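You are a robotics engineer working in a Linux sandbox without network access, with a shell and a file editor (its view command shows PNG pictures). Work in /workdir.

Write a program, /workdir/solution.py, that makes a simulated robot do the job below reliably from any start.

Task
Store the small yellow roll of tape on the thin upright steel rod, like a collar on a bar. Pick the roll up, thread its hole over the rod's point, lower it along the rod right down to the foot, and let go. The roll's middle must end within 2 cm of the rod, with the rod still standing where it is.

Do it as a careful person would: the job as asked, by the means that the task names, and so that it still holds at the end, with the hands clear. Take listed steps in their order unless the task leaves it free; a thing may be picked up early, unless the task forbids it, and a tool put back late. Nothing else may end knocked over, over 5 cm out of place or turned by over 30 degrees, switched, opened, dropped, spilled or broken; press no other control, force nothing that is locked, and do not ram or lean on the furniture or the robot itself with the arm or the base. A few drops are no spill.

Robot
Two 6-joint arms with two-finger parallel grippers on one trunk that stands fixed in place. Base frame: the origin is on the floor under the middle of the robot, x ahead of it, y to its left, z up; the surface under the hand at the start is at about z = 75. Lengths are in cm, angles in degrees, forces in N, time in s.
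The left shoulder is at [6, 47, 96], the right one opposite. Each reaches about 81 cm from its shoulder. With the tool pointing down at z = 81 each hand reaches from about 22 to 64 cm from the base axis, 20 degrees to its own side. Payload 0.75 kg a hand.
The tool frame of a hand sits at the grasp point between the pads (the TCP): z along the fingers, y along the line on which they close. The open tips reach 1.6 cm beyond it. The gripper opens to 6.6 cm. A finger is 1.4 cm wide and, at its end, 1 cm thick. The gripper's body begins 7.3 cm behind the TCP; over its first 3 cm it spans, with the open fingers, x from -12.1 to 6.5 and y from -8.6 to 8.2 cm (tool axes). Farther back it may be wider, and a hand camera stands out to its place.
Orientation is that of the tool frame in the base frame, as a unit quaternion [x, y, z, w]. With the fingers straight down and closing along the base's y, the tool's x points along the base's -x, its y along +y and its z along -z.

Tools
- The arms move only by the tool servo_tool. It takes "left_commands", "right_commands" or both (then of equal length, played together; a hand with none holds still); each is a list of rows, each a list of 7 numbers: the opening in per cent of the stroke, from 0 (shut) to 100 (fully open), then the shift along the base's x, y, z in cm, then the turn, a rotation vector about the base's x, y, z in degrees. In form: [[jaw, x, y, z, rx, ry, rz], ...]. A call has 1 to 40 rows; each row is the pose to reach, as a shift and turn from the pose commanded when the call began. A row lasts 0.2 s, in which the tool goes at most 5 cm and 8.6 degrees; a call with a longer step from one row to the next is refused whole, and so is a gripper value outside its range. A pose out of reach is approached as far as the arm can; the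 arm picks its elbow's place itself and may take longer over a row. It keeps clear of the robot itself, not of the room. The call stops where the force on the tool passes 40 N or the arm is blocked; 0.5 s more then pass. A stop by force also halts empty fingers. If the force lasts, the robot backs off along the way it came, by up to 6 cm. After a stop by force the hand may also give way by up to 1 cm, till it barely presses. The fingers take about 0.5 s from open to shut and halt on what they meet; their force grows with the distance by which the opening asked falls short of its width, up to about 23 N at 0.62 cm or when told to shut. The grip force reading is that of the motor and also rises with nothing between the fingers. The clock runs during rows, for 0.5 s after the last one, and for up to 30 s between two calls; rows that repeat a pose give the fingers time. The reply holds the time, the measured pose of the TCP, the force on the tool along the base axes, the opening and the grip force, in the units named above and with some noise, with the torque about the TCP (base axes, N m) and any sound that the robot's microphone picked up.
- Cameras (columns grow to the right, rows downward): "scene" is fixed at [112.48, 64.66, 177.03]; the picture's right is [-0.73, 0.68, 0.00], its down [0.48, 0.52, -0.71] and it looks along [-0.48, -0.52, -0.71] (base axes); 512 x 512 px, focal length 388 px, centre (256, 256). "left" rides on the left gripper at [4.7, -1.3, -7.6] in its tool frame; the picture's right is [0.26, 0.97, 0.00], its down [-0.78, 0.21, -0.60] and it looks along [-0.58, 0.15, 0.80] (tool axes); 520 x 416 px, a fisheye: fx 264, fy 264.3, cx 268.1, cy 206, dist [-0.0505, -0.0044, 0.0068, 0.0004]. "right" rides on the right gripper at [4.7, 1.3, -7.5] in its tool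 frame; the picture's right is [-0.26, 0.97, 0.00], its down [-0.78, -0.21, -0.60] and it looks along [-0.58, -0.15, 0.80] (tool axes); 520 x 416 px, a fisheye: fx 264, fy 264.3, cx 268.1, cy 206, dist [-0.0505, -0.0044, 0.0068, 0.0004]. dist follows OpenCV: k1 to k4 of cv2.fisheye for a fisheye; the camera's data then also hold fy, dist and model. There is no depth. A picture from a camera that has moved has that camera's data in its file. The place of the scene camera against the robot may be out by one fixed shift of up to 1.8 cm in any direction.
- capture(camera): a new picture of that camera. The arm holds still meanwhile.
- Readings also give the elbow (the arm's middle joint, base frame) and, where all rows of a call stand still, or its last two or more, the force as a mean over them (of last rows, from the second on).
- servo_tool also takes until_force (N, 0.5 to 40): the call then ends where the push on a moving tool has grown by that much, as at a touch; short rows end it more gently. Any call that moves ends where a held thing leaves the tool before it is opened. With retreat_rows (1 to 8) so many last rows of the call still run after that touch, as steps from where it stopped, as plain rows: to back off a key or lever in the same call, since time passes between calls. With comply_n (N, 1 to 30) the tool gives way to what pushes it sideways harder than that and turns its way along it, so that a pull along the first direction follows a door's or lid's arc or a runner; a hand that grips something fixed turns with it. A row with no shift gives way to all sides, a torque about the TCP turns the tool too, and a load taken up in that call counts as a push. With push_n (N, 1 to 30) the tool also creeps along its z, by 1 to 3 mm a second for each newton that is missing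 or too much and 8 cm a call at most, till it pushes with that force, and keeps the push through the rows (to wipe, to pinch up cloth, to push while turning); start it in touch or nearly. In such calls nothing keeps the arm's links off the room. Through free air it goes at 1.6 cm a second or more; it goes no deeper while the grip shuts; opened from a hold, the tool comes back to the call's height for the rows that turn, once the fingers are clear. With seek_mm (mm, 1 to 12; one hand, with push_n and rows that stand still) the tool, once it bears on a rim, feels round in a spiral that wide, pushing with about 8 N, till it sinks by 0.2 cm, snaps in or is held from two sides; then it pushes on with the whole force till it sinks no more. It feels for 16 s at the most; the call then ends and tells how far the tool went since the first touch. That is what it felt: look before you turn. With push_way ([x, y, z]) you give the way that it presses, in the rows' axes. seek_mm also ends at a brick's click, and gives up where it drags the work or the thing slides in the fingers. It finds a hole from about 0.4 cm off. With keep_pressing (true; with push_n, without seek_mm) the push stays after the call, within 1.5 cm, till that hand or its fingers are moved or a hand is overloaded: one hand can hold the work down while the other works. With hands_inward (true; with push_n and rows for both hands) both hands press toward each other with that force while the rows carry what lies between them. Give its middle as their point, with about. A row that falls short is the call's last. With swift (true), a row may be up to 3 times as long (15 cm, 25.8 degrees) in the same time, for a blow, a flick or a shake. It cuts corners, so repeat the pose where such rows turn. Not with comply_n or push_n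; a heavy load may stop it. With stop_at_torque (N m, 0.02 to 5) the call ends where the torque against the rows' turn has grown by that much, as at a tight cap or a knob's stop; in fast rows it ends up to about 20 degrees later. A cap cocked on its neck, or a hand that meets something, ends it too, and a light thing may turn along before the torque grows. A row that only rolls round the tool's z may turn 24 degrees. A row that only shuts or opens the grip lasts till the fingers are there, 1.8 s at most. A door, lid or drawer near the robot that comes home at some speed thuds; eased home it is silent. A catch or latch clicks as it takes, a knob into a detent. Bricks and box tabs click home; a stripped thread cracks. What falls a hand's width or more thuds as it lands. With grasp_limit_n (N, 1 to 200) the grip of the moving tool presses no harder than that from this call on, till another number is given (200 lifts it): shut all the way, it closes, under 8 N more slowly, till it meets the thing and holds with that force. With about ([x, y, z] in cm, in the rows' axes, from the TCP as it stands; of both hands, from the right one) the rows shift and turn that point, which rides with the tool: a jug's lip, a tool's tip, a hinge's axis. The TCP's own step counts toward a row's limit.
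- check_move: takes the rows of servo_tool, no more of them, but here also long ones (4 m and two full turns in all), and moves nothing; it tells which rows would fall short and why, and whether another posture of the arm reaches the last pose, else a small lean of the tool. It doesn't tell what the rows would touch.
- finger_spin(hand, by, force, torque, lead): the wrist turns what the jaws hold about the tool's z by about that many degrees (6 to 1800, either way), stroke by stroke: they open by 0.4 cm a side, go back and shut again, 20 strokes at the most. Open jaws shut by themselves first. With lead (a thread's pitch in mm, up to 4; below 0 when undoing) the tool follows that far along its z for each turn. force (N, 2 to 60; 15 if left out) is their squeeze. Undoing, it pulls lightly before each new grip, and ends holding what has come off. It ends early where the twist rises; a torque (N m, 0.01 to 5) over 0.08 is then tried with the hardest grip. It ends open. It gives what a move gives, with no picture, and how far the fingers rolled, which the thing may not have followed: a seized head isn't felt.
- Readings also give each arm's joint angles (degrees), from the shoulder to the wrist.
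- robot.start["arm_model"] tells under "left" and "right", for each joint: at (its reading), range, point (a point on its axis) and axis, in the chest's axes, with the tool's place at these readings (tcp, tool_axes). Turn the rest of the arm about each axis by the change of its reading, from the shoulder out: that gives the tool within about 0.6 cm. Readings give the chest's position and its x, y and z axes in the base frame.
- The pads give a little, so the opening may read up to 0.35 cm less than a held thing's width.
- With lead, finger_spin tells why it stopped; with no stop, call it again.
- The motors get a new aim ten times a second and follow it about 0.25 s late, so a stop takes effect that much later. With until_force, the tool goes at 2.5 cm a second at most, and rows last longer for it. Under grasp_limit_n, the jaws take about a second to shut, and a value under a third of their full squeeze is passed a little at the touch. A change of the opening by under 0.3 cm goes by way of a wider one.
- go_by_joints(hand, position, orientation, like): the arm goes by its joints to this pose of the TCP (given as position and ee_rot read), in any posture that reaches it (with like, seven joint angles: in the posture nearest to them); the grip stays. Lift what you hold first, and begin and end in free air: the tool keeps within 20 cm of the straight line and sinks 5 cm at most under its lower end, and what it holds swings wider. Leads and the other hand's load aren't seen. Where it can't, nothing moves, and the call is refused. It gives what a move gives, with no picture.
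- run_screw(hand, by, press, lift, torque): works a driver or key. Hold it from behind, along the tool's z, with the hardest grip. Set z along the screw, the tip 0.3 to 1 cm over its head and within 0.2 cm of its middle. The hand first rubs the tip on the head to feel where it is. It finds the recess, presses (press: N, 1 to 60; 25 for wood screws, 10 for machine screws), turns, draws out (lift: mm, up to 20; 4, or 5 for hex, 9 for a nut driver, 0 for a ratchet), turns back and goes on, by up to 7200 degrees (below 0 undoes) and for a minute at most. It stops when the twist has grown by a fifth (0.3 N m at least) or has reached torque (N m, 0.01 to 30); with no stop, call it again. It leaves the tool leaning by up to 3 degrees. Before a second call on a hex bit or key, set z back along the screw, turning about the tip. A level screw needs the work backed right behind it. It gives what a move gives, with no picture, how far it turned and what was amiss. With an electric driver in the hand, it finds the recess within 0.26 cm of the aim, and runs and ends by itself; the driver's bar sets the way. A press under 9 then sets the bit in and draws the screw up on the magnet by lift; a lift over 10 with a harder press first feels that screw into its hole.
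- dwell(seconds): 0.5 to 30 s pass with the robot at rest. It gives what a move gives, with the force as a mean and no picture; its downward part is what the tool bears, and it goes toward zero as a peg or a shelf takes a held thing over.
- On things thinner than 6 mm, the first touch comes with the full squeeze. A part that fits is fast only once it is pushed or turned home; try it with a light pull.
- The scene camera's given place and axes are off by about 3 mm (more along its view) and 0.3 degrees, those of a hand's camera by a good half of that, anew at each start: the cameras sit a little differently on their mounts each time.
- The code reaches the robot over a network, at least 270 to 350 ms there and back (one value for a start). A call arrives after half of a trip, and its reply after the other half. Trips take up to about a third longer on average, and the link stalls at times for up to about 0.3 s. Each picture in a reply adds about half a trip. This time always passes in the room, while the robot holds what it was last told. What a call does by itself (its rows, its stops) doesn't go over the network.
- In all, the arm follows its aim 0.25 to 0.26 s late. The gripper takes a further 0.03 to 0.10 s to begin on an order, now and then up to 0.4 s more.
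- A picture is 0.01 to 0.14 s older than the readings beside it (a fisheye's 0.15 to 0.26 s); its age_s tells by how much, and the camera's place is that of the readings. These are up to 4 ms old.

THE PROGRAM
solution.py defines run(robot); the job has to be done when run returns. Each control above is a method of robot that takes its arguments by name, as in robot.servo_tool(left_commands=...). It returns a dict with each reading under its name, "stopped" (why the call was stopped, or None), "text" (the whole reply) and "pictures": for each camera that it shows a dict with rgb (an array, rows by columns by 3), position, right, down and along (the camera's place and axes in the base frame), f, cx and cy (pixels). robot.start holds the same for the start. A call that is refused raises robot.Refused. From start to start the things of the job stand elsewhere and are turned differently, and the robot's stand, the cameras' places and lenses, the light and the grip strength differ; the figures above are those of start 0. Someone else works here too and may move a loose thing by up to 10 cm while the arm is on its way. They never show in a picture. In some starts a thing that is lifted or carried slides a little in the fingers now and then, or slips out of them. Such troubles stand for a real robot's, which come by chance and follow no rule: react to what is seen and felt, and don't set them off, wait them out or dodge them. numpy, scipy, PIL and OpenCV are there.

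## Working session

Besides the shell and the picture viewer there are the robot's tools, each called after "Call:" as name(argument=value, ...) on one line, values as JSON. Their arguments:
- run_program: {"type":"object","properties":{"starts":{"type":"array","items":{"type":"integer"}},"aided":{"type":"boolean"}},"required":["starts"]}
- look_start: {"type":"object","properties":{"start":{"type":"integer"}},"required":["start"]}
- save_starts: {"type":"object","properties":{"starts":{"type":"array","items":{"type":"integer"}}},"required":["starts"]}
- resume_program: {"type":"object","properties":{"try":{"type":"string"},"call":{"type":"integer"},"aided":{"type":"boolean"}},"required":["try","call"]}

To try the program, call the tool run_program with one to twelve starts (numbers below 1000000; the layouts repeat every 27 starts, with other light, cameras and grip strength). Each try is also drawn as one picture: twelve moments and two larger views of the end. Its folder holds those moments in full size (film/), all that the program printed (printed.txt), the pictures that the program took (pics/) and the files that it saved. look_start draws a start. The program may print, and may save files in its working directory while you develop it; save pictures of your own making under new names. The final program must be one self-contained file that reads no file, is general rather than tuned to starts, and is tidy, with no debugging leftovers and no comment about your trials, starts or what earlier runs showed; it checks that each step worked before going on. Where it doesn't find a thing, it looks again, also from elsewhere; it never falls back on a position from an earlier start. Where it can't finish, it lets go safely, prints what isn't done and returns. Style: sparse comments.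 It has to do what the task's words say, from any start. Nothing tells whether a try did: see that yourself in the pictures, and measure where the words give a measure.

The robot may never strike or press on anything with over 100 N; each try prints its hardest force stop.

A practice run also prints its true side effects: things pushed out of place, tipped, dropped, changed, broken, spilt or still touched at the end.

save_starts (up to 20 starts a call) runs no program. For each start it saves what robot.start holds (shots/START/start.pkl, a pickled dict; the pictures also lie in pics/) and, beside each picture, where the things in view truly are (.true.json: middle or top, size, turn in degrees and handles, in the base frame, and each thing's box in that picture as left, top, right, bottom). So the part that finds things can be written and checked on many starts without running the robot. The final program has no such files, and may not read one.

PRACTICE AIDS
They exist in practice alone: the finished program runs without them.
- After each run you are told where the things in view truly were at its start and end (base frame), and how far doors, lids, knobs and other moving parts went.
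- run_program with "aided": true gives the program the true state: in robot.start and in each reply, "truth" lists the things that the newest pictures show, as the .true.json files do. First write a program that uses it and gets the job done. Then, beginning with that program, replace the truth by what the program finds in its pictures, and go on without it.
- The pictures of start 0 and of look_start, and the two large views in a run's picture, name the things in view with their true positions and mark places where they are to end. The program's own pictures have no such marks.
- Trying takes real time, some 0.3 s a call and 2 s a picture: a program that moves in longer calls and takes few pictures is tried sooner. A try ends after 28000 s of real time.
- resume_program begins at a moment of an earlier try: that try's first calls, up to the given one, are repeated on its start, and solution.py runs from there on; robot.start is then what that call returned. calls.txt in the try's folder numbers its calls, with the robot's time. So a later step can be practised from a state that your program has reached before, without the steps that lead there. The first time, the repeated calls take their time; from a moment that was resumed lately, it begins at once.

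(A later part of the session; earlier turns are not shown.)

View /workdir/pics/l0.png

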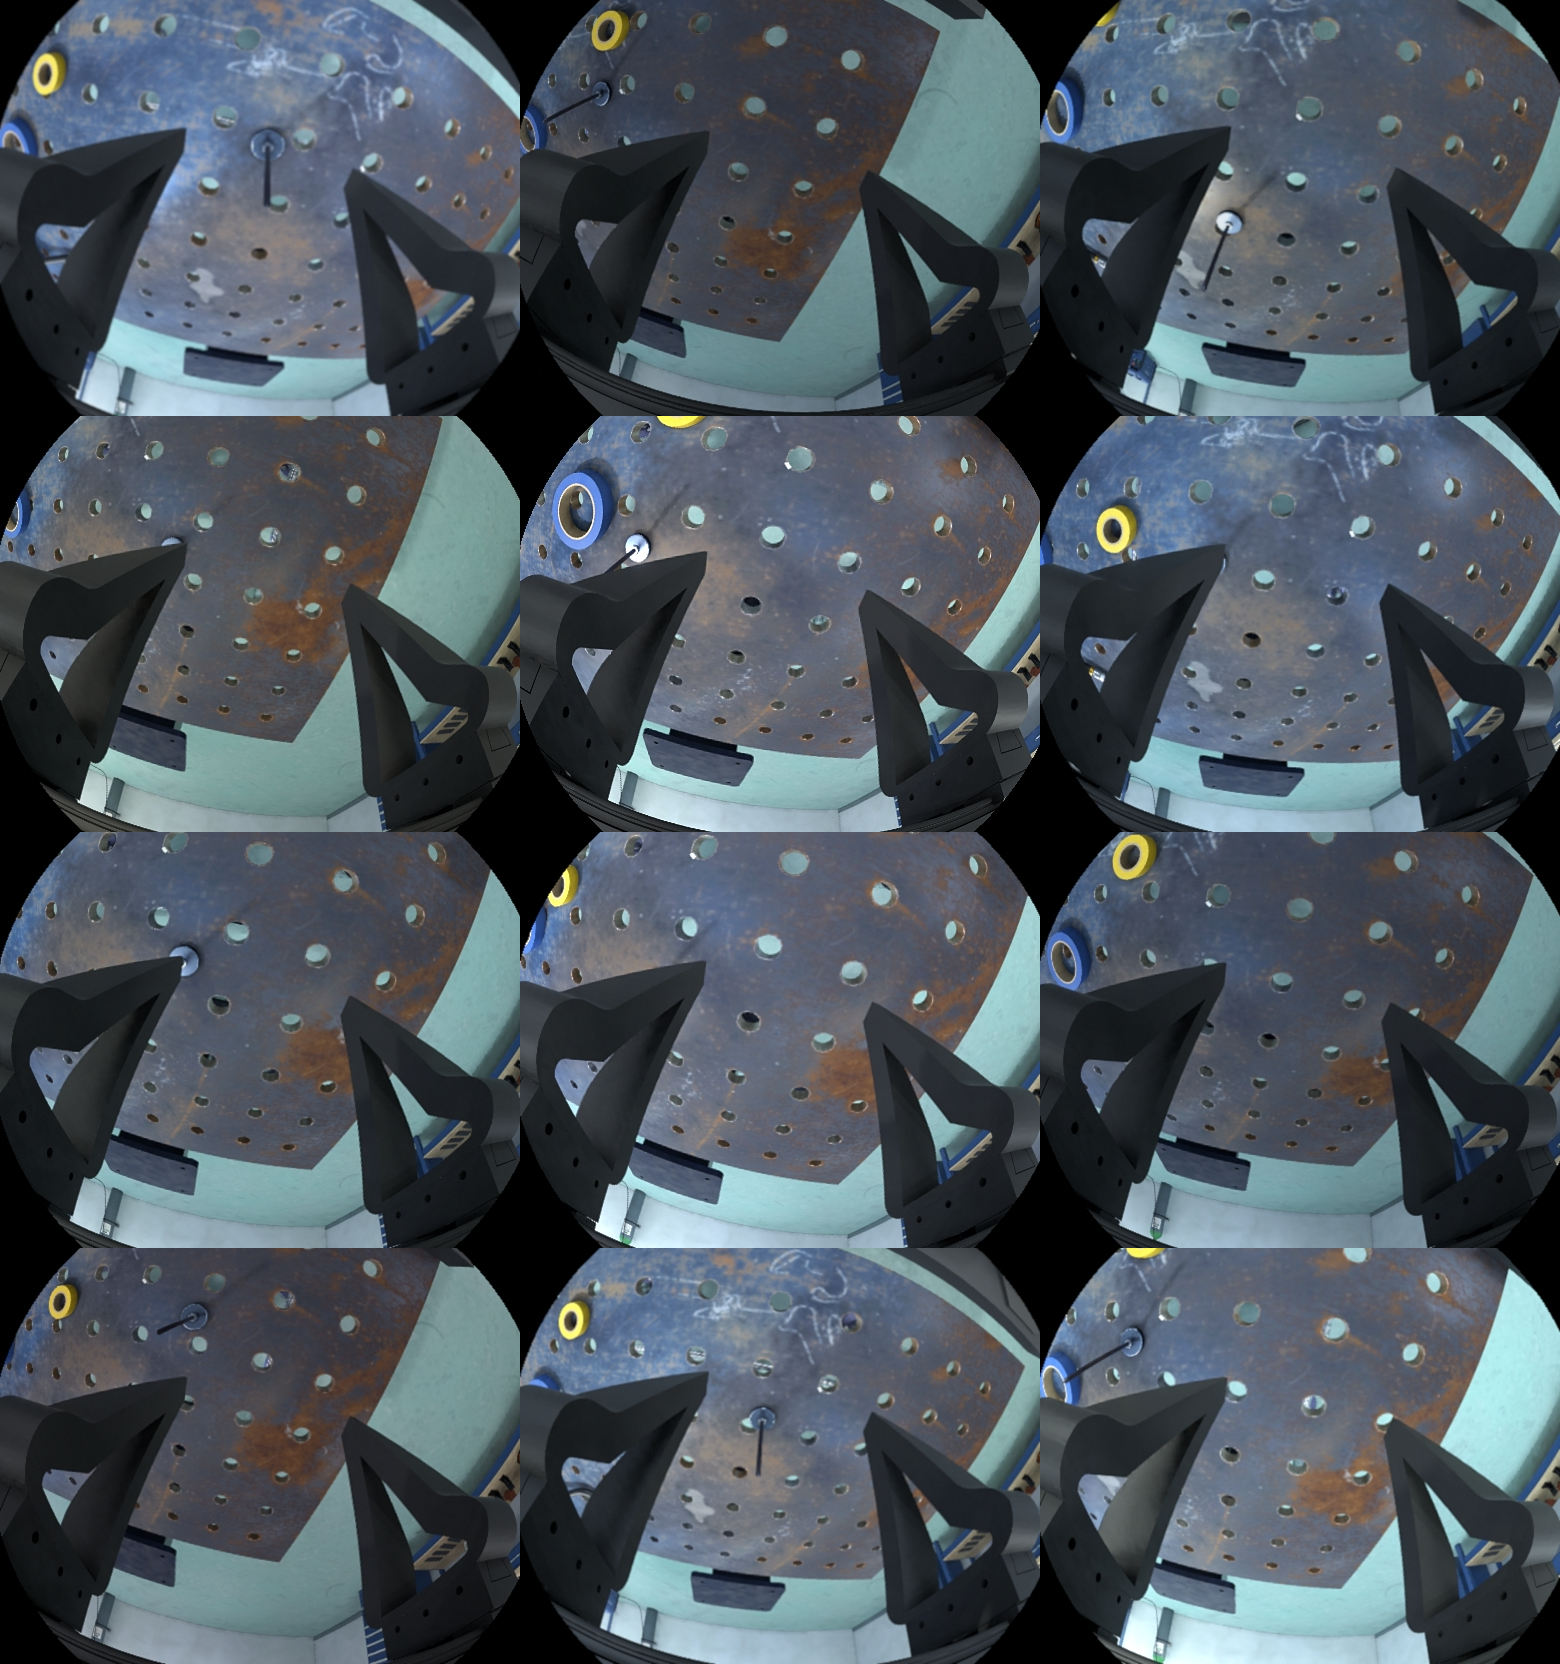

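View /workdir/pics/rods.png

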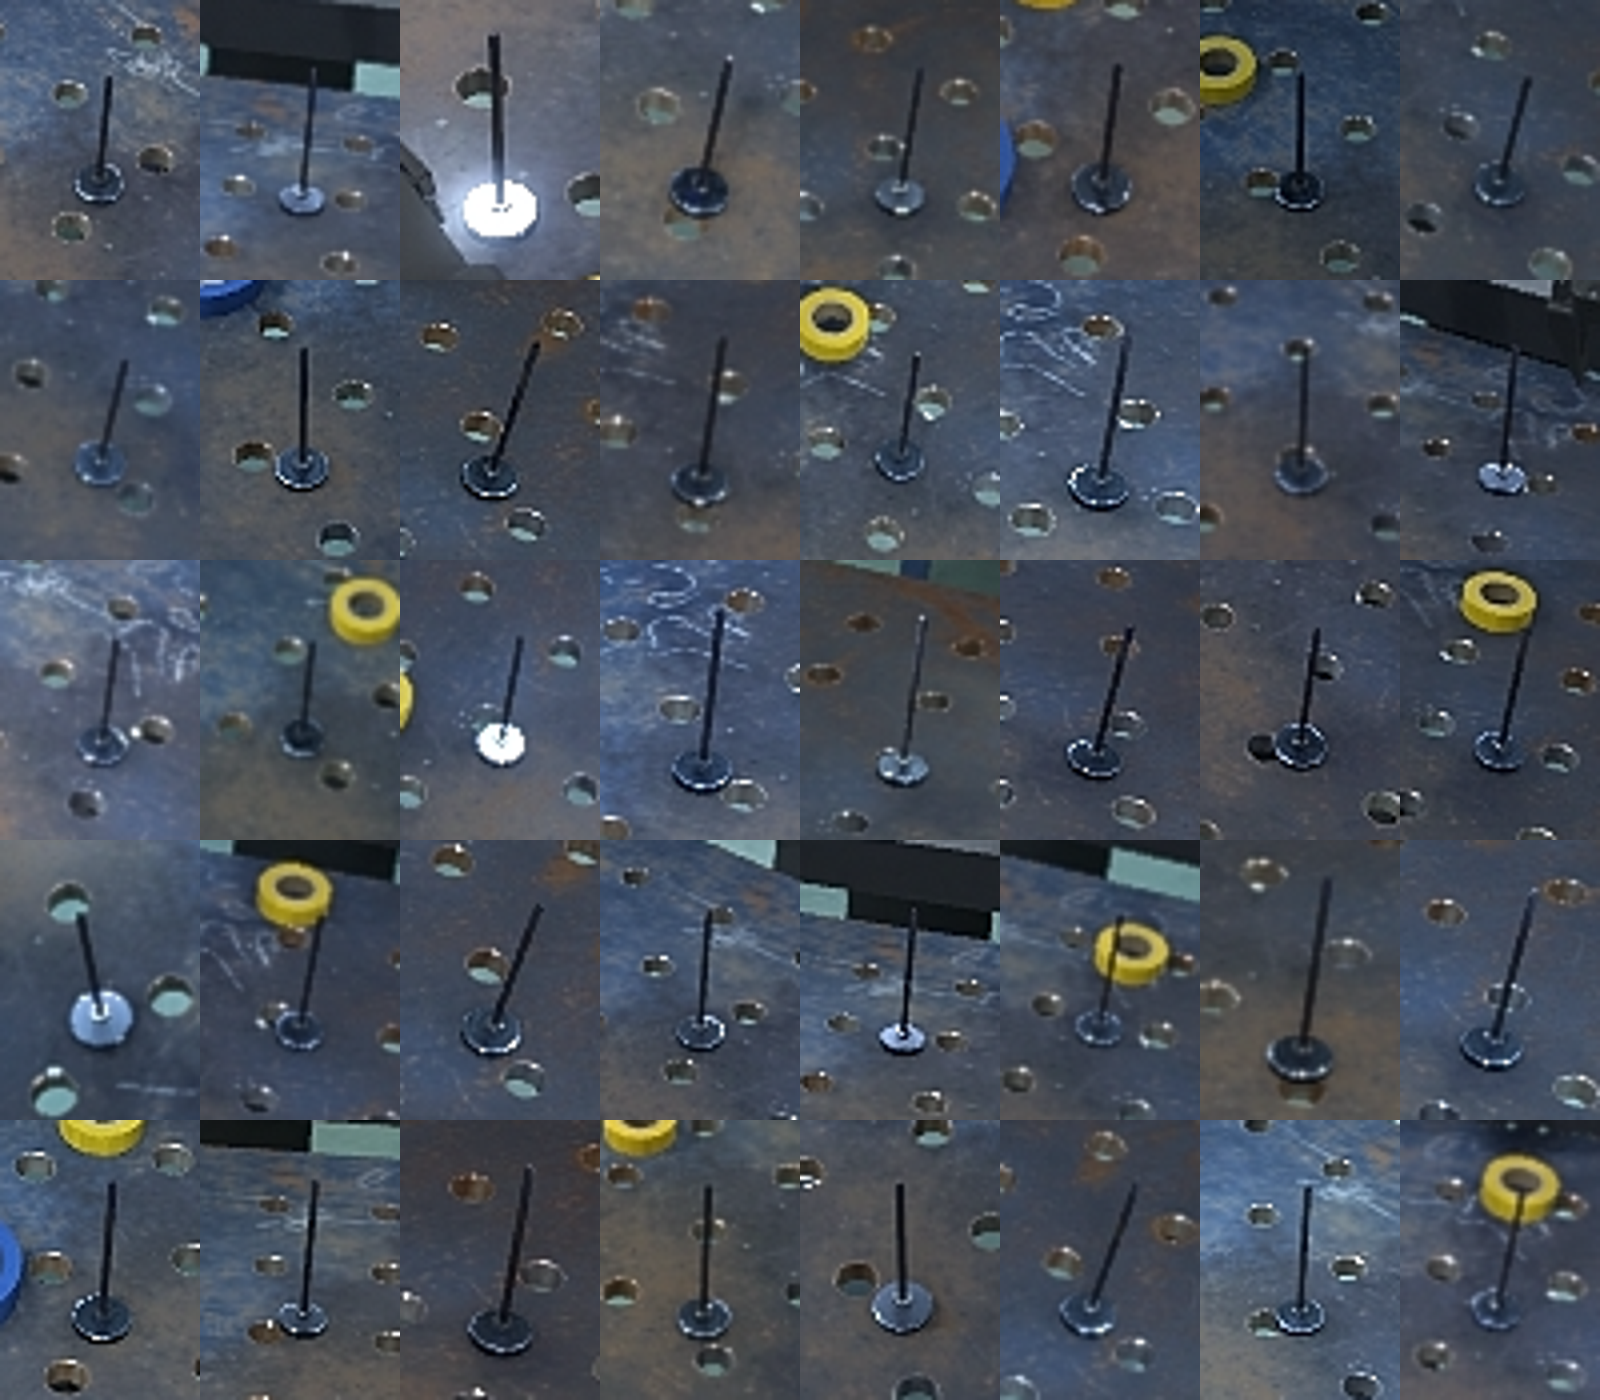

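```bash
cd /workdir; cat > dev.py <<'E'
import pickle,json,numpy as np,cv2
from scipy.spatial.transform import Rotation as Rot
def load(s):
    d=pickle.load(open(f'shots/{s}/start.pkl','rb'))
    T={}
    for c in ['scene','left','right']:
        for t in json.load(open(f'shots/{s}/pics/000_{c}.true.json'))['things']: T[t['name']]=t
    return d,T
def Rm(p): 
    R=np.array([p['right'],p['down'],p['along']],float)
    u,_,v=np.linalg.svd(R); return u@v
def proj(p,X,R=None,C=None):
    R=Rm(p) if R is None else R; C=np.array(p['position']) if C is None else C
    Y=(np.asarray(X,float)-C)@R.T
    if p.get('model')=='fisheye':
        r=np.hypot(Y[...,0],Y[...,1])+1e-9; th=np.arctan2(r,Y[...,2]); k=p['dist']
        td=th*(1+k[0]*th**2+k[1]*th**4+k[2]*th**6+k[3]*th**8)
        return np.stack([p['cx']+p['f']*td*Y[...,0]/r,p['cy']+p['fy']*td*Y[...,1]/r],-1)
    return np.stack([p['cx']+p['f']*Y[...,0]/Y[...,2],p['cy']+p['f']*Y[...,1]/Y[...,2]],-1)
def ortho(p,z=75,x=(10,110),y=(-65,65),s=6,R=None,C=None):
    xs=np.arange(x[0],x[1],1/s);ys=np.arange(y[0],y[1],1/s)
    X=np.stack(list(np.meshgrid(xs,ys,indexing='ij'))+[np.full((len(xs),len(ys)),z)],-1)
    uv=proj(p,X,R,C).astype(np.float32)
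    return cv2.remap(p['rgb'],uv[...,0],uv[...,1],cv2.INTER_LINEAR)
def save(n,a): cv2.imwrite('pics/'+n+'.png',np.ascontiguousarray(a[...,::-1]) if a.ndim==3 else a)
E
python3 -c "
from dev import *
d,T=load(3)
ims=[ortho(d['pictures'][c]) for c in ['scene','left']]
for im in ims:
  for i in range(-3,4):
    for j in range(-5,6):
      c=T['welding table top']['top']
      cv2.drawMarker(im,(int((c[1]+j*10+65)*6),int((c[0]+i*10-10)*6)),(255,0,0),0,6)
save('o',np.hstack(ims))
p=d['pictures']['scene']['rgb']
d2,_=load(2)
d1,_=load(1)
save('g',np.hstack([cv2.resize((255*(a/255.)**0.5).astype(np.uint8),(600,600),interpolation=cv2.INTER_CUBIC) for a in [p[90:210,160:280],d2['pictures']['scene']['rgb'][90:210,290:410],load(11)[0]['pictures']['scene']['rgb'][0:200,100:300]]]))
"
```

```text
(no output)
```

View /workdir/pics/o.png

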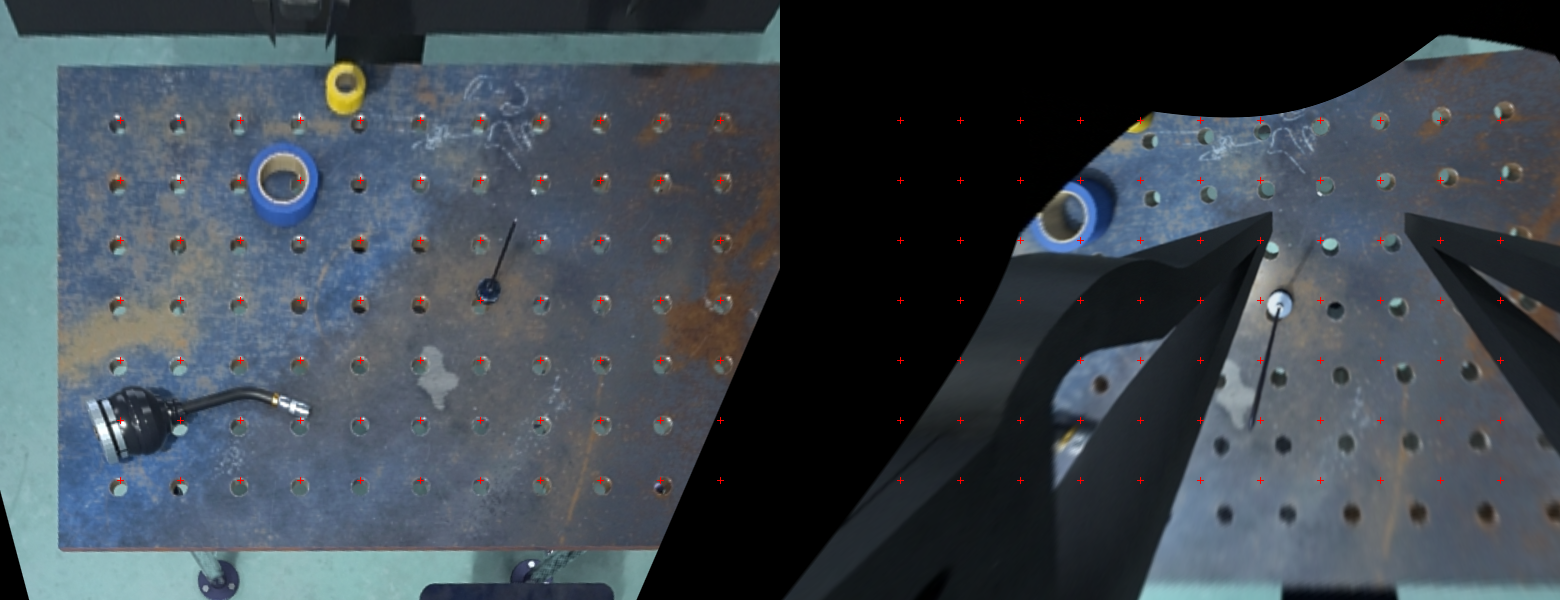

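View /workdir/pics/g.png

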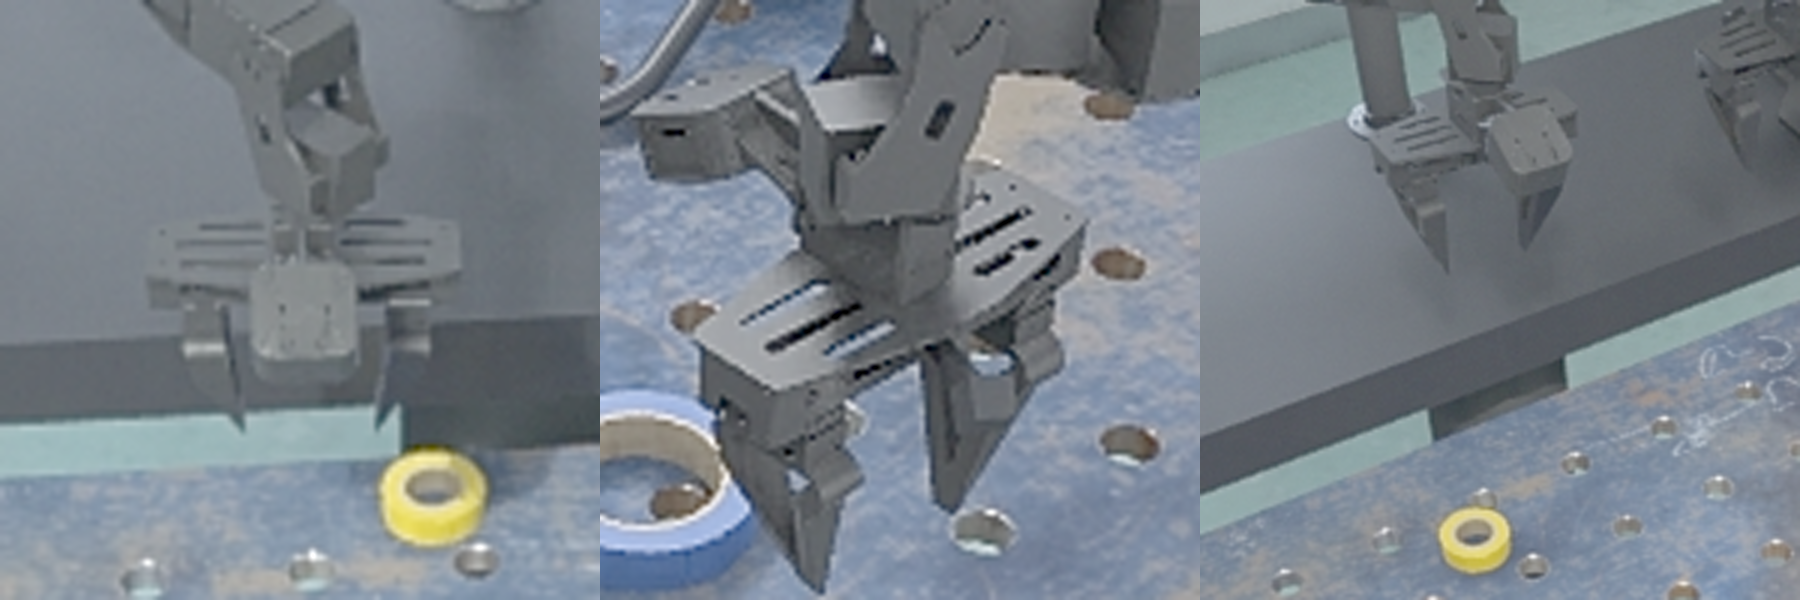

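```bash
cd /workdir; cat >> dev.py <<'E'

from scipy.optimize import least_squares
def rays(p,uv):
    uv=np.asarray(uv,float)
    if p.get('model')=='fisheye':
        x=(uv[...,0]-p['cx'])/p['f'];y=(uv[...,1]-p['cy'])/p['fy'];td=np.hypot(x,y)+1e-9;th=td.copy();k=p['dist']
        for _ in range(8): th=td/(1+k[0]*th**2+k[1]*th**4+k[2]*th**6+k[3]*th**8)
        return np.stack([np.sin(th)*x/td,np.sin(th)*y/td,np.cos(th)],-1)
    v=np.stack([(uv[...,0]-p['cx'])/p['f'],(uv[...,1]-p['cy'])/p['f'],np.ones(uv.shape[:-1])],-1)
    return v/np.linalg.norm(v,axis=-1,keepdims=True)
E
cat > t1.py <<'E'
from dev import *
d,T=load(1)
p=d['pictures']['left']
save('a',cv2.resize(p['rgb'],None,fx=3,fy=3,interpolation=cv2.INTER_CUBIC))
for s in range(12):
    d,T=load(s)
    for h in ['left','right']:
        p=d['pictures'][h];R=Rot.from_quat(d[h+'_ee_rot']).as_matrix()
        print(s,h,np.round(R.T@(p['position']-np.array(d[h+'_position'])),2),np.round(R.T@p['along'],3),np.round(R.T@p['right'],3),p['f'],p['fy'],p['cx'],p['cy'],p['dist'])
E
python3 t1.py
```

```text
0 left [ 4.64 -1.26 -7.52] [-0.577  0.155  0.802] [ 0.257  0.966 -0.001] 264.0 264.3 268.1 206.0 [-0.0505 -0.0044  0.0068  0.0004]
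0 right [ 4.61  1.3  -7.5 ] [-0.578 -0.153  0.802] [-0.255  0.967  0.001] 264.0 264.3 268.1 206.0 [-0.0505 -0.0044  0.0068  0.0004]
1 left [ 4.68 -1.2  -7.51] [-0.576  0.152  0.803] [0.255 0.967 0.   ] 264.0 264.3 268.1 206.0 [-0.0505 -0.0044  0.0068  0.0004]
1 right [ 4.75  1.33 -7.56] [-0.576 -0.153  0.803] [-0.256  0.967  0.   ] 264.0 264.3 268.1 206.0 [-0.0505 -0.0044  0.0068  0.0004]
2 left [ 4.71 -1.27 -7.48] [-0.577  0.152  0.803] [0.254 0.967 0.   ] 264.0 264.3 268.1 206.0 [-0.0505 -0.0044  0.0068  0.0004]
2 right [ 4.72  1.17 -7.52] [-0.577 -0.154  0.802] [-0.257  0.966  0.   ] 264.0 264.3 268.1 206.0 [-0.0505 -0.0044  0.0068  0.0004]
3 left [ 4.7  -1.28 -7.53] [-0.575  0.154  0.804] [ 0.256  0.967 -0.001] 264.0 264.3 268.1 206.0 [-0.0505 -0.0044  0.0068  0.0004]
3 right [ 4.64  1.18 -7.54] [-0.575 -0.151  0.804] [-0.255  0.967 -0.   ] 264.0 264.3 268.1 206.0 [-0.0505 -0.0044  0.0068  0.0004]
4 left [ 4.67 -1.2  -7.51] [-0.576  0.152  0.803] [0.256 0.967 0.   ] 264.0 264.3 268.1 206.0 [-0.0505 -0.0044  0.0068  0.0004]
4 right [ 4.74  1.35 -7.51] [-0.575 -0.154  0.803] [-0.257  0.966  0.001] 264.0 264.3 268.1 206.0 [-0.0505 -0.0044  0.0068  0.0004]
5 left [ 4.64 -1.24 -7.52] [-0.576  0.153  0.803] [ 0.257  0.967 -0.   ] 264.0 264.3 268.1 206.0 [-0.0505 -0.0044  0.0068  0.0004]
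5 right [ 4.63  1.3  -7.52] [-0.576 -0.152  0.803] [-0.255  0.967  0.   ] 264.0 264.3 268.1 206.0 [-0.0505 -0.0044  0.0068  0.0004]
6 left [ 4.74 -1.29 -7.49] [-0.577  0.152  0.802] [0.256 0.967 0.   ] 264.0 264.3 268.1 206.0 [-0.0505 -0.0044  0.0068  0.0004]
6 right [ 4.69  1.14 -7.53] [-0.576 -0.154  0.803] [-0.256  0.967  0.002] 264.0 264.3 268.1 206.0 [-0.0505 -0.0044  0.0068  0.0004]
7 left [ 4.64 -1.26 -7.52] [-0.576  0.153  0.803] [ 0.256  0.967 -0.001] 264.0 264.3 268.1 206.0 [-0.0505 -0.0044  0.0068  0.0004]
7 right [ 4.62  1.3  -7.51] [-0.576 -0.152  0.803] [-0.257  0.967 -0.001] 264.0 264.3 268.1 206.0 [-0.0505 -0.0044  0.0068  0.0004]
8 left [ 4.69 -1.19 -7.47] [-0.575  0.154  0.803] [ 0.257  0.966 -0.001] 264.0 264.3 268.1 206.0 [-0.0505 -0.0044  0.0068  0.0004]
8 right [ 4.71  1.37 -7.54] [-0.577 -0.154  0.802] [-0.256  0.967  0.001] 264.0 264.3 268.1 206.0 [-0.0505 -0.0044  0.0068  0.0004]
9 left [ 4.71 -1.23 -7.52] [-0.577  0.152  0.802] [ 0.255  0.967 -0.   ] 264.0 264.3 268.1 206.0 [-0.0505 -0.0044  0.0068  0.0004]
9 right [ 4.76  1.25 -7.53] [-0.578 -0.154  0.801] [-0.257  0.967  0.   ] 264.0 264.3 268.1 206.0 [-0.0505 -0.0044  0.0068  0.0004]
10 left [ 4.73 -1.29 -7.47] [-0.576  0.154  0.803] [0.258 0.966 0.   ] 264.0 264.3 268.1 206.0 [-0.0505 -0.0044  0.0068  0.0004]
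10 right [ 4.7   1.16 -7.53] [-0.578 -0.152  0.802] [-0.256  0.967 -0.001] 264.0 264.3 268.1 206.0 [-0.0505 -0.0044  0.0068  0.0004]
11 left [ 4.79 -1.26 -7.48] [-0.578  0.153  0.801] [0.258 0.966 0.002] 264.0 264.3 268.1 206.0 [-0.0505 -0.0044  0.0068  0.0004]
11 right [ 4.8   1.21 -7.51] [-0.577 -0.152  0.803] [-0.255  0.967 -0.   ] 264.0 264.3 268.1 206.0 [-0.0505 -0.0044  0.0068  0.0004]
```

View /workdir/pics/a.png

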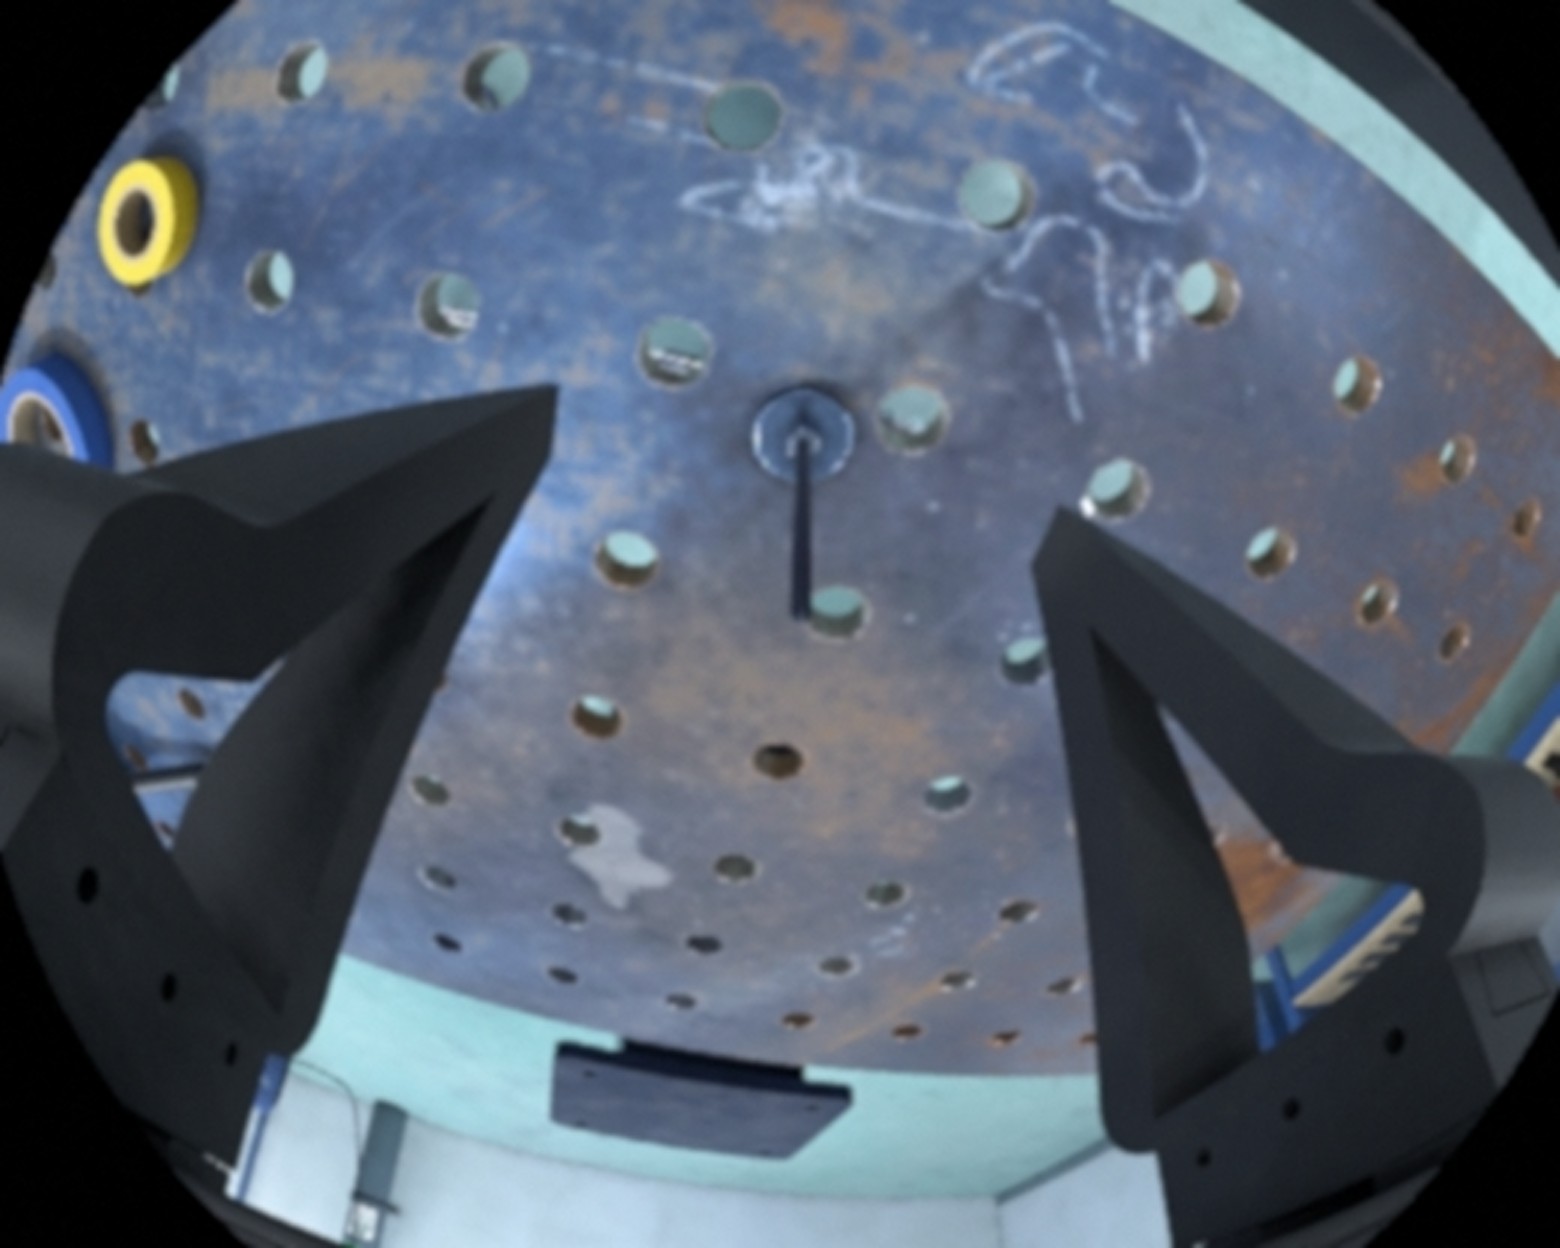

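```bash
cd /workdir; cat >> dev.py <<'E'

from scipy import ndimage as ndi
def find_holes(p,R,C,tc,s=5):
    x0,y0=tc[0]-40,tc[1]-60
    o=ortho(p,75,(x0,x0+80),(y0,y0+120),s,R,C).astype(np.float32)
    o=cv2.GaussianBlur(o,(0,0),0.7)
    gx=cv2.Sobel(o,cv2.CV_32F,1,0);gy=cv2.Sobel(o,cv2.CV_32F,0,1)
    jxx=(gx*gx).sum(2);jyy=(gy*gy).sum(2);jxy=(gx*gy).sum(2);m=np.sqrt(jxx+jyy)
    w=1/(m**2+40**2)
    c2=(jxx-jyy)*w;s2=2*jxy*w
    k=int(2.2*s);yy,xx=np.mgrid[-k:k+1,-k:k+1];r=np.hypot(xx,yy);a=np.arctan2(yy,xx)
    ring=np.exp(-(r-1.4*s)**2/2/0.8**2);ring/=ring.sum()
    sc=cv2.filter2D(c2,-1,ring*np.cos(2*a))+cv2.filter2D(s2,-1,ring*np.sin(2*a))
    pk=np.argwhere((sc==ndi.maximum_filter(sc,5*s))&(sc>0.33))
    pk=[q for q in pk if 0<q[0]<sc.shape[0]-1 and 0<q[1]<sc.shape[1]-1]
    out=[]
    for i,j in pk:
        di=(sc[i-1,j]-sc[i+1,j])/2/(sc[i-1,j]-2*sc[i,j]+sc[i+1,j]-1e-9);dj=(sc[i,j-1]-sc[i,j+1])/2/(sc[i,j-1]-2*sc[i,j]+sc[i,j+1]-1e-9)
        out.append([x0+(i+di)/s,y0+(j+dj)/s,75])
    return np.array(out).reshape(-1,3)
def truepose(p,tc,init=None):
    R=Rm(p);C=np.array(p['position'],float)
    if init is not None: R=R@Rot.from_rotvec(init,degrees=True).as_matrix().T
    G=np.array([[tc[0]+10*i,tc[1]+10*j,75] for i in range(-3,4) for j in range(-5,6)],float)
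    for it in range(3):
        H=find_holes(p,R,C,tc)
        uv=proj(p,H,R,C);ok=(uv[:,0]>0)&(uv[:,0]<p['rgb'].shape[1])&(uv[:,1]>0)&(uv[:,1]<p['rgb'].shape[0])
        d=rays(p,uv[ok])
        if len(d)<5: return None
        g=G-C;g/=np.linalg.norm(g,axis=1)[:,None]
        if it==0:
            a=np.arange(-9,9.1,1.5) if init is None else np.arange(-4,4.1,1)
            W=np.stack(np.meshgrid(a,a,a),-1).reshape(-1,3)
            Q=Rot.from_rotvec(W,degrees=True).as_matrix()
            D=np.einsum('nij,mj->nmi',Q,d@R)
            ang=np.degrees(np.arccos(np.clip((D@g.T).max(2),-1,1)))
            b=np.exp(-ang**2/2/1.2**2).sum(1).argmax(); R=R@Q[b].T
        for sc in (1.5,0.7,0.3):
            g=G-C;g/=np.linalg.norm(g,axis=1)[:,None]
            idx=((d@R)@g.T).argmax(1)
            def f(x):
                v=G[idx]-C-x[3:];v/=np.linalg.norm(v,axis=1)[:,None]
                return np.r_[np.degrees(Rot.from_rotvec(x[:3]).apply(d@R)-v).ravel(),(C+x[3:]-p['position'])*0.02]
            r=least_squares(f,np.zeros(6),loss='cauchy',f_scale=sc*0.5)
            R=R@Rot.from_rotvec(r.x[:3]).as_matrix().T;C=C+r.x[3:]
        e=np.linalg.norm(r.fun[:-3].reshape(-1,3),axis=1)
    return R,C,int((e<0.4).sum()),len(e),float(np.median(e))
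E
cat > t2.py <<'E'
from dev import *
np.set_printoptions(precision=2,suppress=True,linewidth=200)
for s in range(20):
    d,T=load(s)
    for h in ['left','right']:
        p=d['pictures'][h]
        r=truepose(p,T['welding table top']['top'])
        if r is None: print(s,h,'none');continue
        R,C,n,m,e=r
        Q=R.T@Rm(p)
        P=np.array(d[h+'_position']);tcp=C+Q@(P-p['position'])
        rad=P-[6,47 if h=='left' else -47,0];rad[2]=0;rad/=np.linalg.norm(rad);B=np.array([rad,np.cross([0,0,1],rad),[0,0,1]])
        w=Rot.from_matrix(Q).as_rotvec(degrees=True)
        print(s,h[0],n,m,round(e,2),'rot',w,'rot rad/tan/z',B@w,'dC',C-p['position'],'dTCP r/t/z',B@(tcp-P))
E
python3 t2.py
```

```text
0 l 45 62 0.11 rot [ 0.53 -0.07 -2.23] rot rad/tan/z [ 0.38  0.38 -2.23] dC [-0.21  0.27  0.64] dTCP r/t/z [-0.22 -0.02  0.66]
0 r 39 64 0.29 rot [ 3.94  2.6  -0.41] rot rad/tan/z [ 4.69 -0.57 -0.41] dC [-0.23 -0.39  0.7 ] dTCP r/t/z [-0.38  0.46  0.42]
1 l 36 60 0.23 rot [-1.28  1.64  2.32] rot rad/tan/z [-2.07 -0.14  2.32] dC [ 0.26 -0.07  0.34] dTCP r/t/z [ 0.04 -0.05  0.18]
1 r 26 39 0.13 rot [-0.75  1.18  1.48] rot rad/tan/z [-0.28  1.37  1.48] dC [ 0.29 -0.31  0.22] dTCP r/t/z [ 0.05 -0.33  0.14]
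2 l 25 33 0.11 rot [-1.66  1.41  1.91] rot rad/tan/z [-1.79  1.24  1.91] dC [ 0.29 -0.01  1.03] dTCP r/t/z [ 0.07 -0.08  0.89]
2 r 38 52 0.07 rot [1.78 3.17 1.35] rot rad/tan/z [ 3.63 -0.25  1.35] dC [ 0.48 -0.44  0.81] dTCP r/t/z [-0.05 -0.12  0.53]
3 l 31 54 0.14 rot [-2.14  2.76 -4.55] rot rad/tan/z [-3.33  1.03 -4.55] dC [0.36 0.87 0.65] dTCP r/t/z [-0.08  0.23  0.39]
3 r 30 53 0.25 rot [-1.36 -2.63 -0.75] rot rad/tan/z [-2.81 -0.93 -0.75] dC [-0.31  0.72 -0.23] dTCP r/t/z [0.35 0.34 0.02]
4 l 30 41 0.13 rot [-1.6   3.07  0.32] rot rad/tan/z [-2.52  2.37  0.32] dC [0.77 0.46 0.91] dTCP r/t/z [0.25 0.37 0.65]
4 r 46 65 0.16 rot [ 2.96  0.72 -1.1 ] rot rad/tan/z [ 2.27 -2.03 -1.1 ] dC [-0.11  0.05  0.25] dTCP r/t/z [0.16 0.39 0.12]
5 l 32 43 0.2 rot [0.03 0.71 3.77] rot rad/tan/z [-0.36  0.62  3.77] dC [-0.15 -0.35  0.59] dTCP r/t/z [-0.26 -0.22  0.53]
5 r 32 58 0.22 rot [-0.02 -0.2  -0.53] rot rad/tan/z [-0.18 -0.07 -0.53] dC [-0.34  0.13  0.58] dTCP r/t/z [-0.07  0.33  0.6 ]
6 l 37 51 0.14 rot [3.2  2.25 1.33] rot rad/tan/z [0.74 3.84 1.33] dC [0.73 0.56 0.63] dTCP r/t/z [-0.47  1.05  0.54]
6 r 34 44 0.09 rot [-0.78  2.29 -1.32] rot rad/tan/z [ 1.29  2.04 -1.32] dC [ 0.64 -0.35  0.33] dTCP r/t/z [-0.25 -0.59  0.17]
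7 l 26 33 0.11 rot [-1.37  0.62  1.32] rot rad/tan/z [-1.5   0.15  1.32] dC [0.33 0.32 0.4 ] dTCP r/t/z [0.13 0.3  0.33]
7 r 33 55 0.13 rot [0.66 0.34 1.07] rot rad/tan/z [ 0.61 -0.42  1.07] dC [-0.17 -0.18  0.39] dTCP r/t/z [-0.1   0.16  0.35]
8 l 29 38 0.14 rot [-4.02  1.25  1.38] rot rad/tan/z [-4.21 -0.18  1.38] dC [0.19 0.37 0.45] dTCP r/t/z [ 0.01 -0.05  0.29]
8 r 3 6 0.58 rot [6.75 7.89 2.69] rot rad/tan/z [ 0.95 10.34  2.69] dC [ 2.75 -5.29 -3.69] dTCP r/t/z [ 3.79 -2.41 -4.35]
9 l 27 34 0.07 rot [-0.04 -1.77 -0.09] rot rad/tan/z [ 0.64 -1.65 -0.09] dC [-0.16 -0.14  0.23] dTCP r/t/z [ 0.12 -0.12  0.38]
9 r 38 55 0.11 rot [-1.39  2.19 -1.81] rot rad/tan/z [ 1.26  2.26 -1.81] dC [ 0.73 -0.54  0.65] dTCP r/t/z [-0.58 -0.76  0.51]
10 l 29 32 0.1 rot [-1.23  0.27  2.71] rot rad/tan/z [-1.26 -0.01  2.71] dC [ 0.41 -0.13  0.85] dTCP r/t/z [ 0.32 -0.    0.8 ]
10 r 8 12 0.19 rot [ 3.19 -2.2  -3.73] rot rad/tan/z [ 3.78 -0.84 -3.73] dC [-0.12 -0.18  0.54] dTCP r/t/z [ 0.12 -0.01  0.66]
11 l 41 64 0.21 rot [ 2.17 -0.2   0.4 ] rot rad/tan/z [1.53 1.56 0.4 ] dC [0.62 0.1  0.49] dTCP r/t/z [0.08 0.75 0.57]
11 r 38 60 0.11 rot [-1.85 -1.99  0.2 ] rot rad/tan/z [-2.7   0.22  0.2 ] dC [ 0.07  0.47 -0.19] dTCP r/t/z [ 0.4  -0.11  0.03]
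12 l 28 43 0.17 rot [ 0.05 -0.02 -1.73] rot rad/tan/z [ 0.05  0.   -1.73] dC [0.19 0.04 0.37] dTCP r/t/z [0.25 0.02 0.38]
12 r 40 57 0.12 rot [ 0.43  1.46 -0.88] rot rad/tan/z [ 1.49  0.31 -0.88] dC [ 0.06 -0.33  0.35] dTCP r/t/z [-0.37 -0.02  0.22]
13 l 37 60 0.2 rot [-1.67  4.57  1.  ] rot rad/tan/z [-4.6   1.59  1.  ] dC [1.06 0.64 0.97] dTCP r/t/z [-0.11  0.64  0.58]
13 r 42 68 0.2 rot [ 3.49  3.35 -0.4 ] rot rad/tan/z [ 4.78 -0.72 -0.4 ] dC [ 0.14 -0.29  1.08] dTCP r/t/z [-0.08  0.35  0.75]
14 l 40 50 0.12 rot [ 0.29 -3.53 -0.31] rot rad/tan/z [ 2.54 -2.47 -0.31] dC [-0.34 -0.6  -0.01] dTCP r/t/z [ 0.48 -0.37  0.3 ]
14 r 33 44 0.17 rot [ 1.65 -0.98 -2.64] rot rad/tan/z [ 0.5  -1.85 -2.64] dC [-0.02  0.57  0.04] dTCP r/t/z [0.43 0.38 0.08]
15 l 21 26 0.1 rot [-1.55  0.63  4.25] rot rad/tan/z [-1.68 -0.02  4.25] dC [-0.04 -0.21  0.77] dTCP r/t/z [-0.18 -0.16  0.68]
15 r 35 61 0.18 rot [0.77 4.69 0.6 ] rot rad/tan/z [4.5  1.54 0.6 ] dC [ 0.76 -1.03  0.52] dTCP r/t/z [-0.71 -0.53  0.14]
16 l 40 67 0.18 rot [-1.18  4.16  5.22] rot rad/tan/z [-3.97  1.73  5.22] dC [0.54 0.45 1.21] dTCP r/t/z [-0.62  0.31  0.86]
16 r 33 52 0.19 rot [-4.32 -2.49 -0.35] rot rad/tan/z [-4.81  1.3  -0.35] dC [ 0.28  0.41 -0.18] dTCP r/t/z [ 0.3  -0.55  0.15]
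17 l 32 48 0.1 rot [ 3.56 -2.29  0.11] rot rad/tan/z [4.21 0.46 0.11] dC [ 0.48 -0.14 -0.19] dTCP r/t/z [0.4  0.74 0.1 ]
17 r 38 60 0.18 rot [0.29 3.2  0.82] rot rad/tan/z [2.96 1.27 0.82] dC [ 0.5  -0.61  0.73] dTCP r/t/z [-0.4  -0.31  0.47]
18 l 35 42 0.1 rot [ 0.07 -0.01  1.89] rot rad/tan/z [0.07 0.02 1.89] dC [ 0.42 -0.43  0.31] dTCP r/t/z [ 0.45 -0.08  0.31]
18 r 33 51 0.11 rot [1.13 0.08 0.7 ] rot rad/tan/z [ 0.6  -0.96  0.7 ] dC [-0.17  0.14  0.46] dTCP r/t/z [0.23 0.31 0.43]
19 l 47 70 0.14 rot [-1.8   1.79 -1.92] rot rad/tan/z [-2.49 -0.48 -1.92] dC [-0.2   0.45  0.83] dTCP r/t/z [-0.27 -0.29  0.65]
19 r 30 51 0.12 rot [-1.43 -3.01  3.62] rot rad/tan/z [-2.66 -2.    3.62] dC [-0.46  0.12  0.05] dTCP r/t/z [0.12 0.21 0.33]
```

```bash
cd /workdir; cat > t3.py <<'E'
from dev import *
ims=[]
for s in [1,3,11,2,24,0]:
    d,T=load(s);p=d['pictures']['scene']
    im=cv2.resize((255*(p['rgb']/255.)**0.6).astype(np.uint8),None,fx=1,fy=1)
    for z,c in ((83.3,(255,0,0)),(77.3,(0,255,0))):
        P=np.array([[17,-59,z],[17,59,z],[-17,59,z],[-17,-59,z]])
        uv=proj(p,P)
        cv2.polylines(im,[np.round(uv[[3,0,1,2]]*16).astype(np.int32)],False,c,1,cv2.LINE_AA,4)
    ims.append(im)
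save('a',np.vstack([np.hstack(ims[:3]),np.hstack(ims[3:])]))
E
python3 t3.py
cat > solution.py <<'E'
import numpy as np, pickle, os, sys
from scipy.spatial.transform import Rotation as Rot
np.set_printoptions(precision=2,suppress=True,linewidth=200)
LOG=[]
def frame(yaw,pitch,roll=0):
    return Rot.from_euler('ZYZ',[yaw,180-pitch,roll],degrees=True)
class Arm:
    def __init__(s,robot,h):
        s.r=robot;s.h=h;s.last=robot.start
        s.p=np.array(robot.start[h+'_position']);s.R=Rot.from_quat([0,1,0,0]);s.jaw=100
        s.sh=np.array([6,47 if h=='left' else -47,96.])
    def radial(s,p): return np.degrees(np.arctan2(p[1]-s.sh[1],p[0]-s.sh[0]))
    def go(s,p,R,step=3,hold=1,tag='',**kw):
        d=np.array(p)-s.p;w=(R*s.R.inv()).as_rotvec(degrees=True)
        n=int(max(1,np.ceil(np.linalg.norm(d)/step),np.ceil(np.linalg.norm(w)/6)))
        rows=[[s.jaw,*(d*min(1,(i+1)/n)),*(w*min(1,(i+1)/n))] for i in range(n+hold)]
        rows=[[float(v) for v in r] for r in rows]
        r=s.r.servo_tool(**{s.h+'_commands':rows},**kw)
        s.p=np.array(p,float);s.R=R;s.last=r
        e=(Rot.from_quat(r[s.h+'_ee_rot'])*R.inv()).as_rotvec(degrees=True)
        print(tag,'t',r['t'],'cmd',s.p,'err',np.array(r[s.h+'_position'])-s.p,e,'q',r[s.h+'_joint angles'],'F',r[s.h+'_ft_force'],r['stopped'],list(r.get('pictures',{})))
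        return r
    def snap(s,tag,cam=None):
        r=s.r.capture(camera=cam or s.h);r=dict(r);r['tag']=tag;r['cmd']=s.p.copy();LOG.append(r);return r
def run(robot):
    print(os.getcwd(),sys.version)
    T={t['name']:t for t in robot.start['truth']} if isinstance(robot.start['truth'],list) else robot.start['truth']
    tape=np.array(T['insulating tape']['centre']);rod=np.array(T['thin pointed rod']['centre'])
    a=Arm(robot,'left');b=Arm(robot,'right')
    b.go([35,-45,103],b.R)
    y=a.radial(tape);u=np.array([np.cos(np.radians(y)),np.sin(np.radians(y)),0]);v=np.array([-u[1],u[0],0]);z=np.array([0,0,1.])
    def at(p,pitch=52,**k): return a.go(p,frame(a.radial(p),pitch),**k)
    r=at(tape-4*u+22*z,20);print(r['text']);r=a.snap('hi');print(r['text'])
    at(tape-5*u+12*z,35);a.snap('mid')
    at(tape-5*u+8*z);a.snap('pre8')
    at(tape-5*u+4*z);a.snap('pre4')
    p=tape-5*u+4*z
    for d,name in ((v,'v'),(u,'u'),(z,'z')):
        for k in (0.1,0.2,0.3,0.5,0.8,0.7,0.5,0.3,0,-0.3,0):
            at(p+d*k,tag=name+str(k))
    a.snap('pre4b')
    print(robot.check_move(left_commands=[[100,40,0,0,0,0,0]])['text'])
    y=a.radial(rod);u=np.array([np.cos(np.radians(y)),np.sin(np.radians(y)),0]);v=np.array([-u[1],u[0],0])
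    at(p+20*z)
    top=np.array([rod[0],rod[1],93.])
    for k,(du,dv,dz,pt) in enumerate([(-8,0,4,25),(-8,0,4,52),(-8,0,0,52),(-4,0,0,52),(0,0,0,52),(0,3,0,52),(0,-3,0,52),(0,0,0,52),(0,0,6,52),(-6,0,0,52),(-6,0,-6,52)]):
        at(top+du*u+dv*v+dz*z,pt);a.snap('rod%d'%k)
    a.snap('scene','scene')
    pickle.dump(LOG,open('log.pkl','wb'))
E
```

```text
(no output)
```

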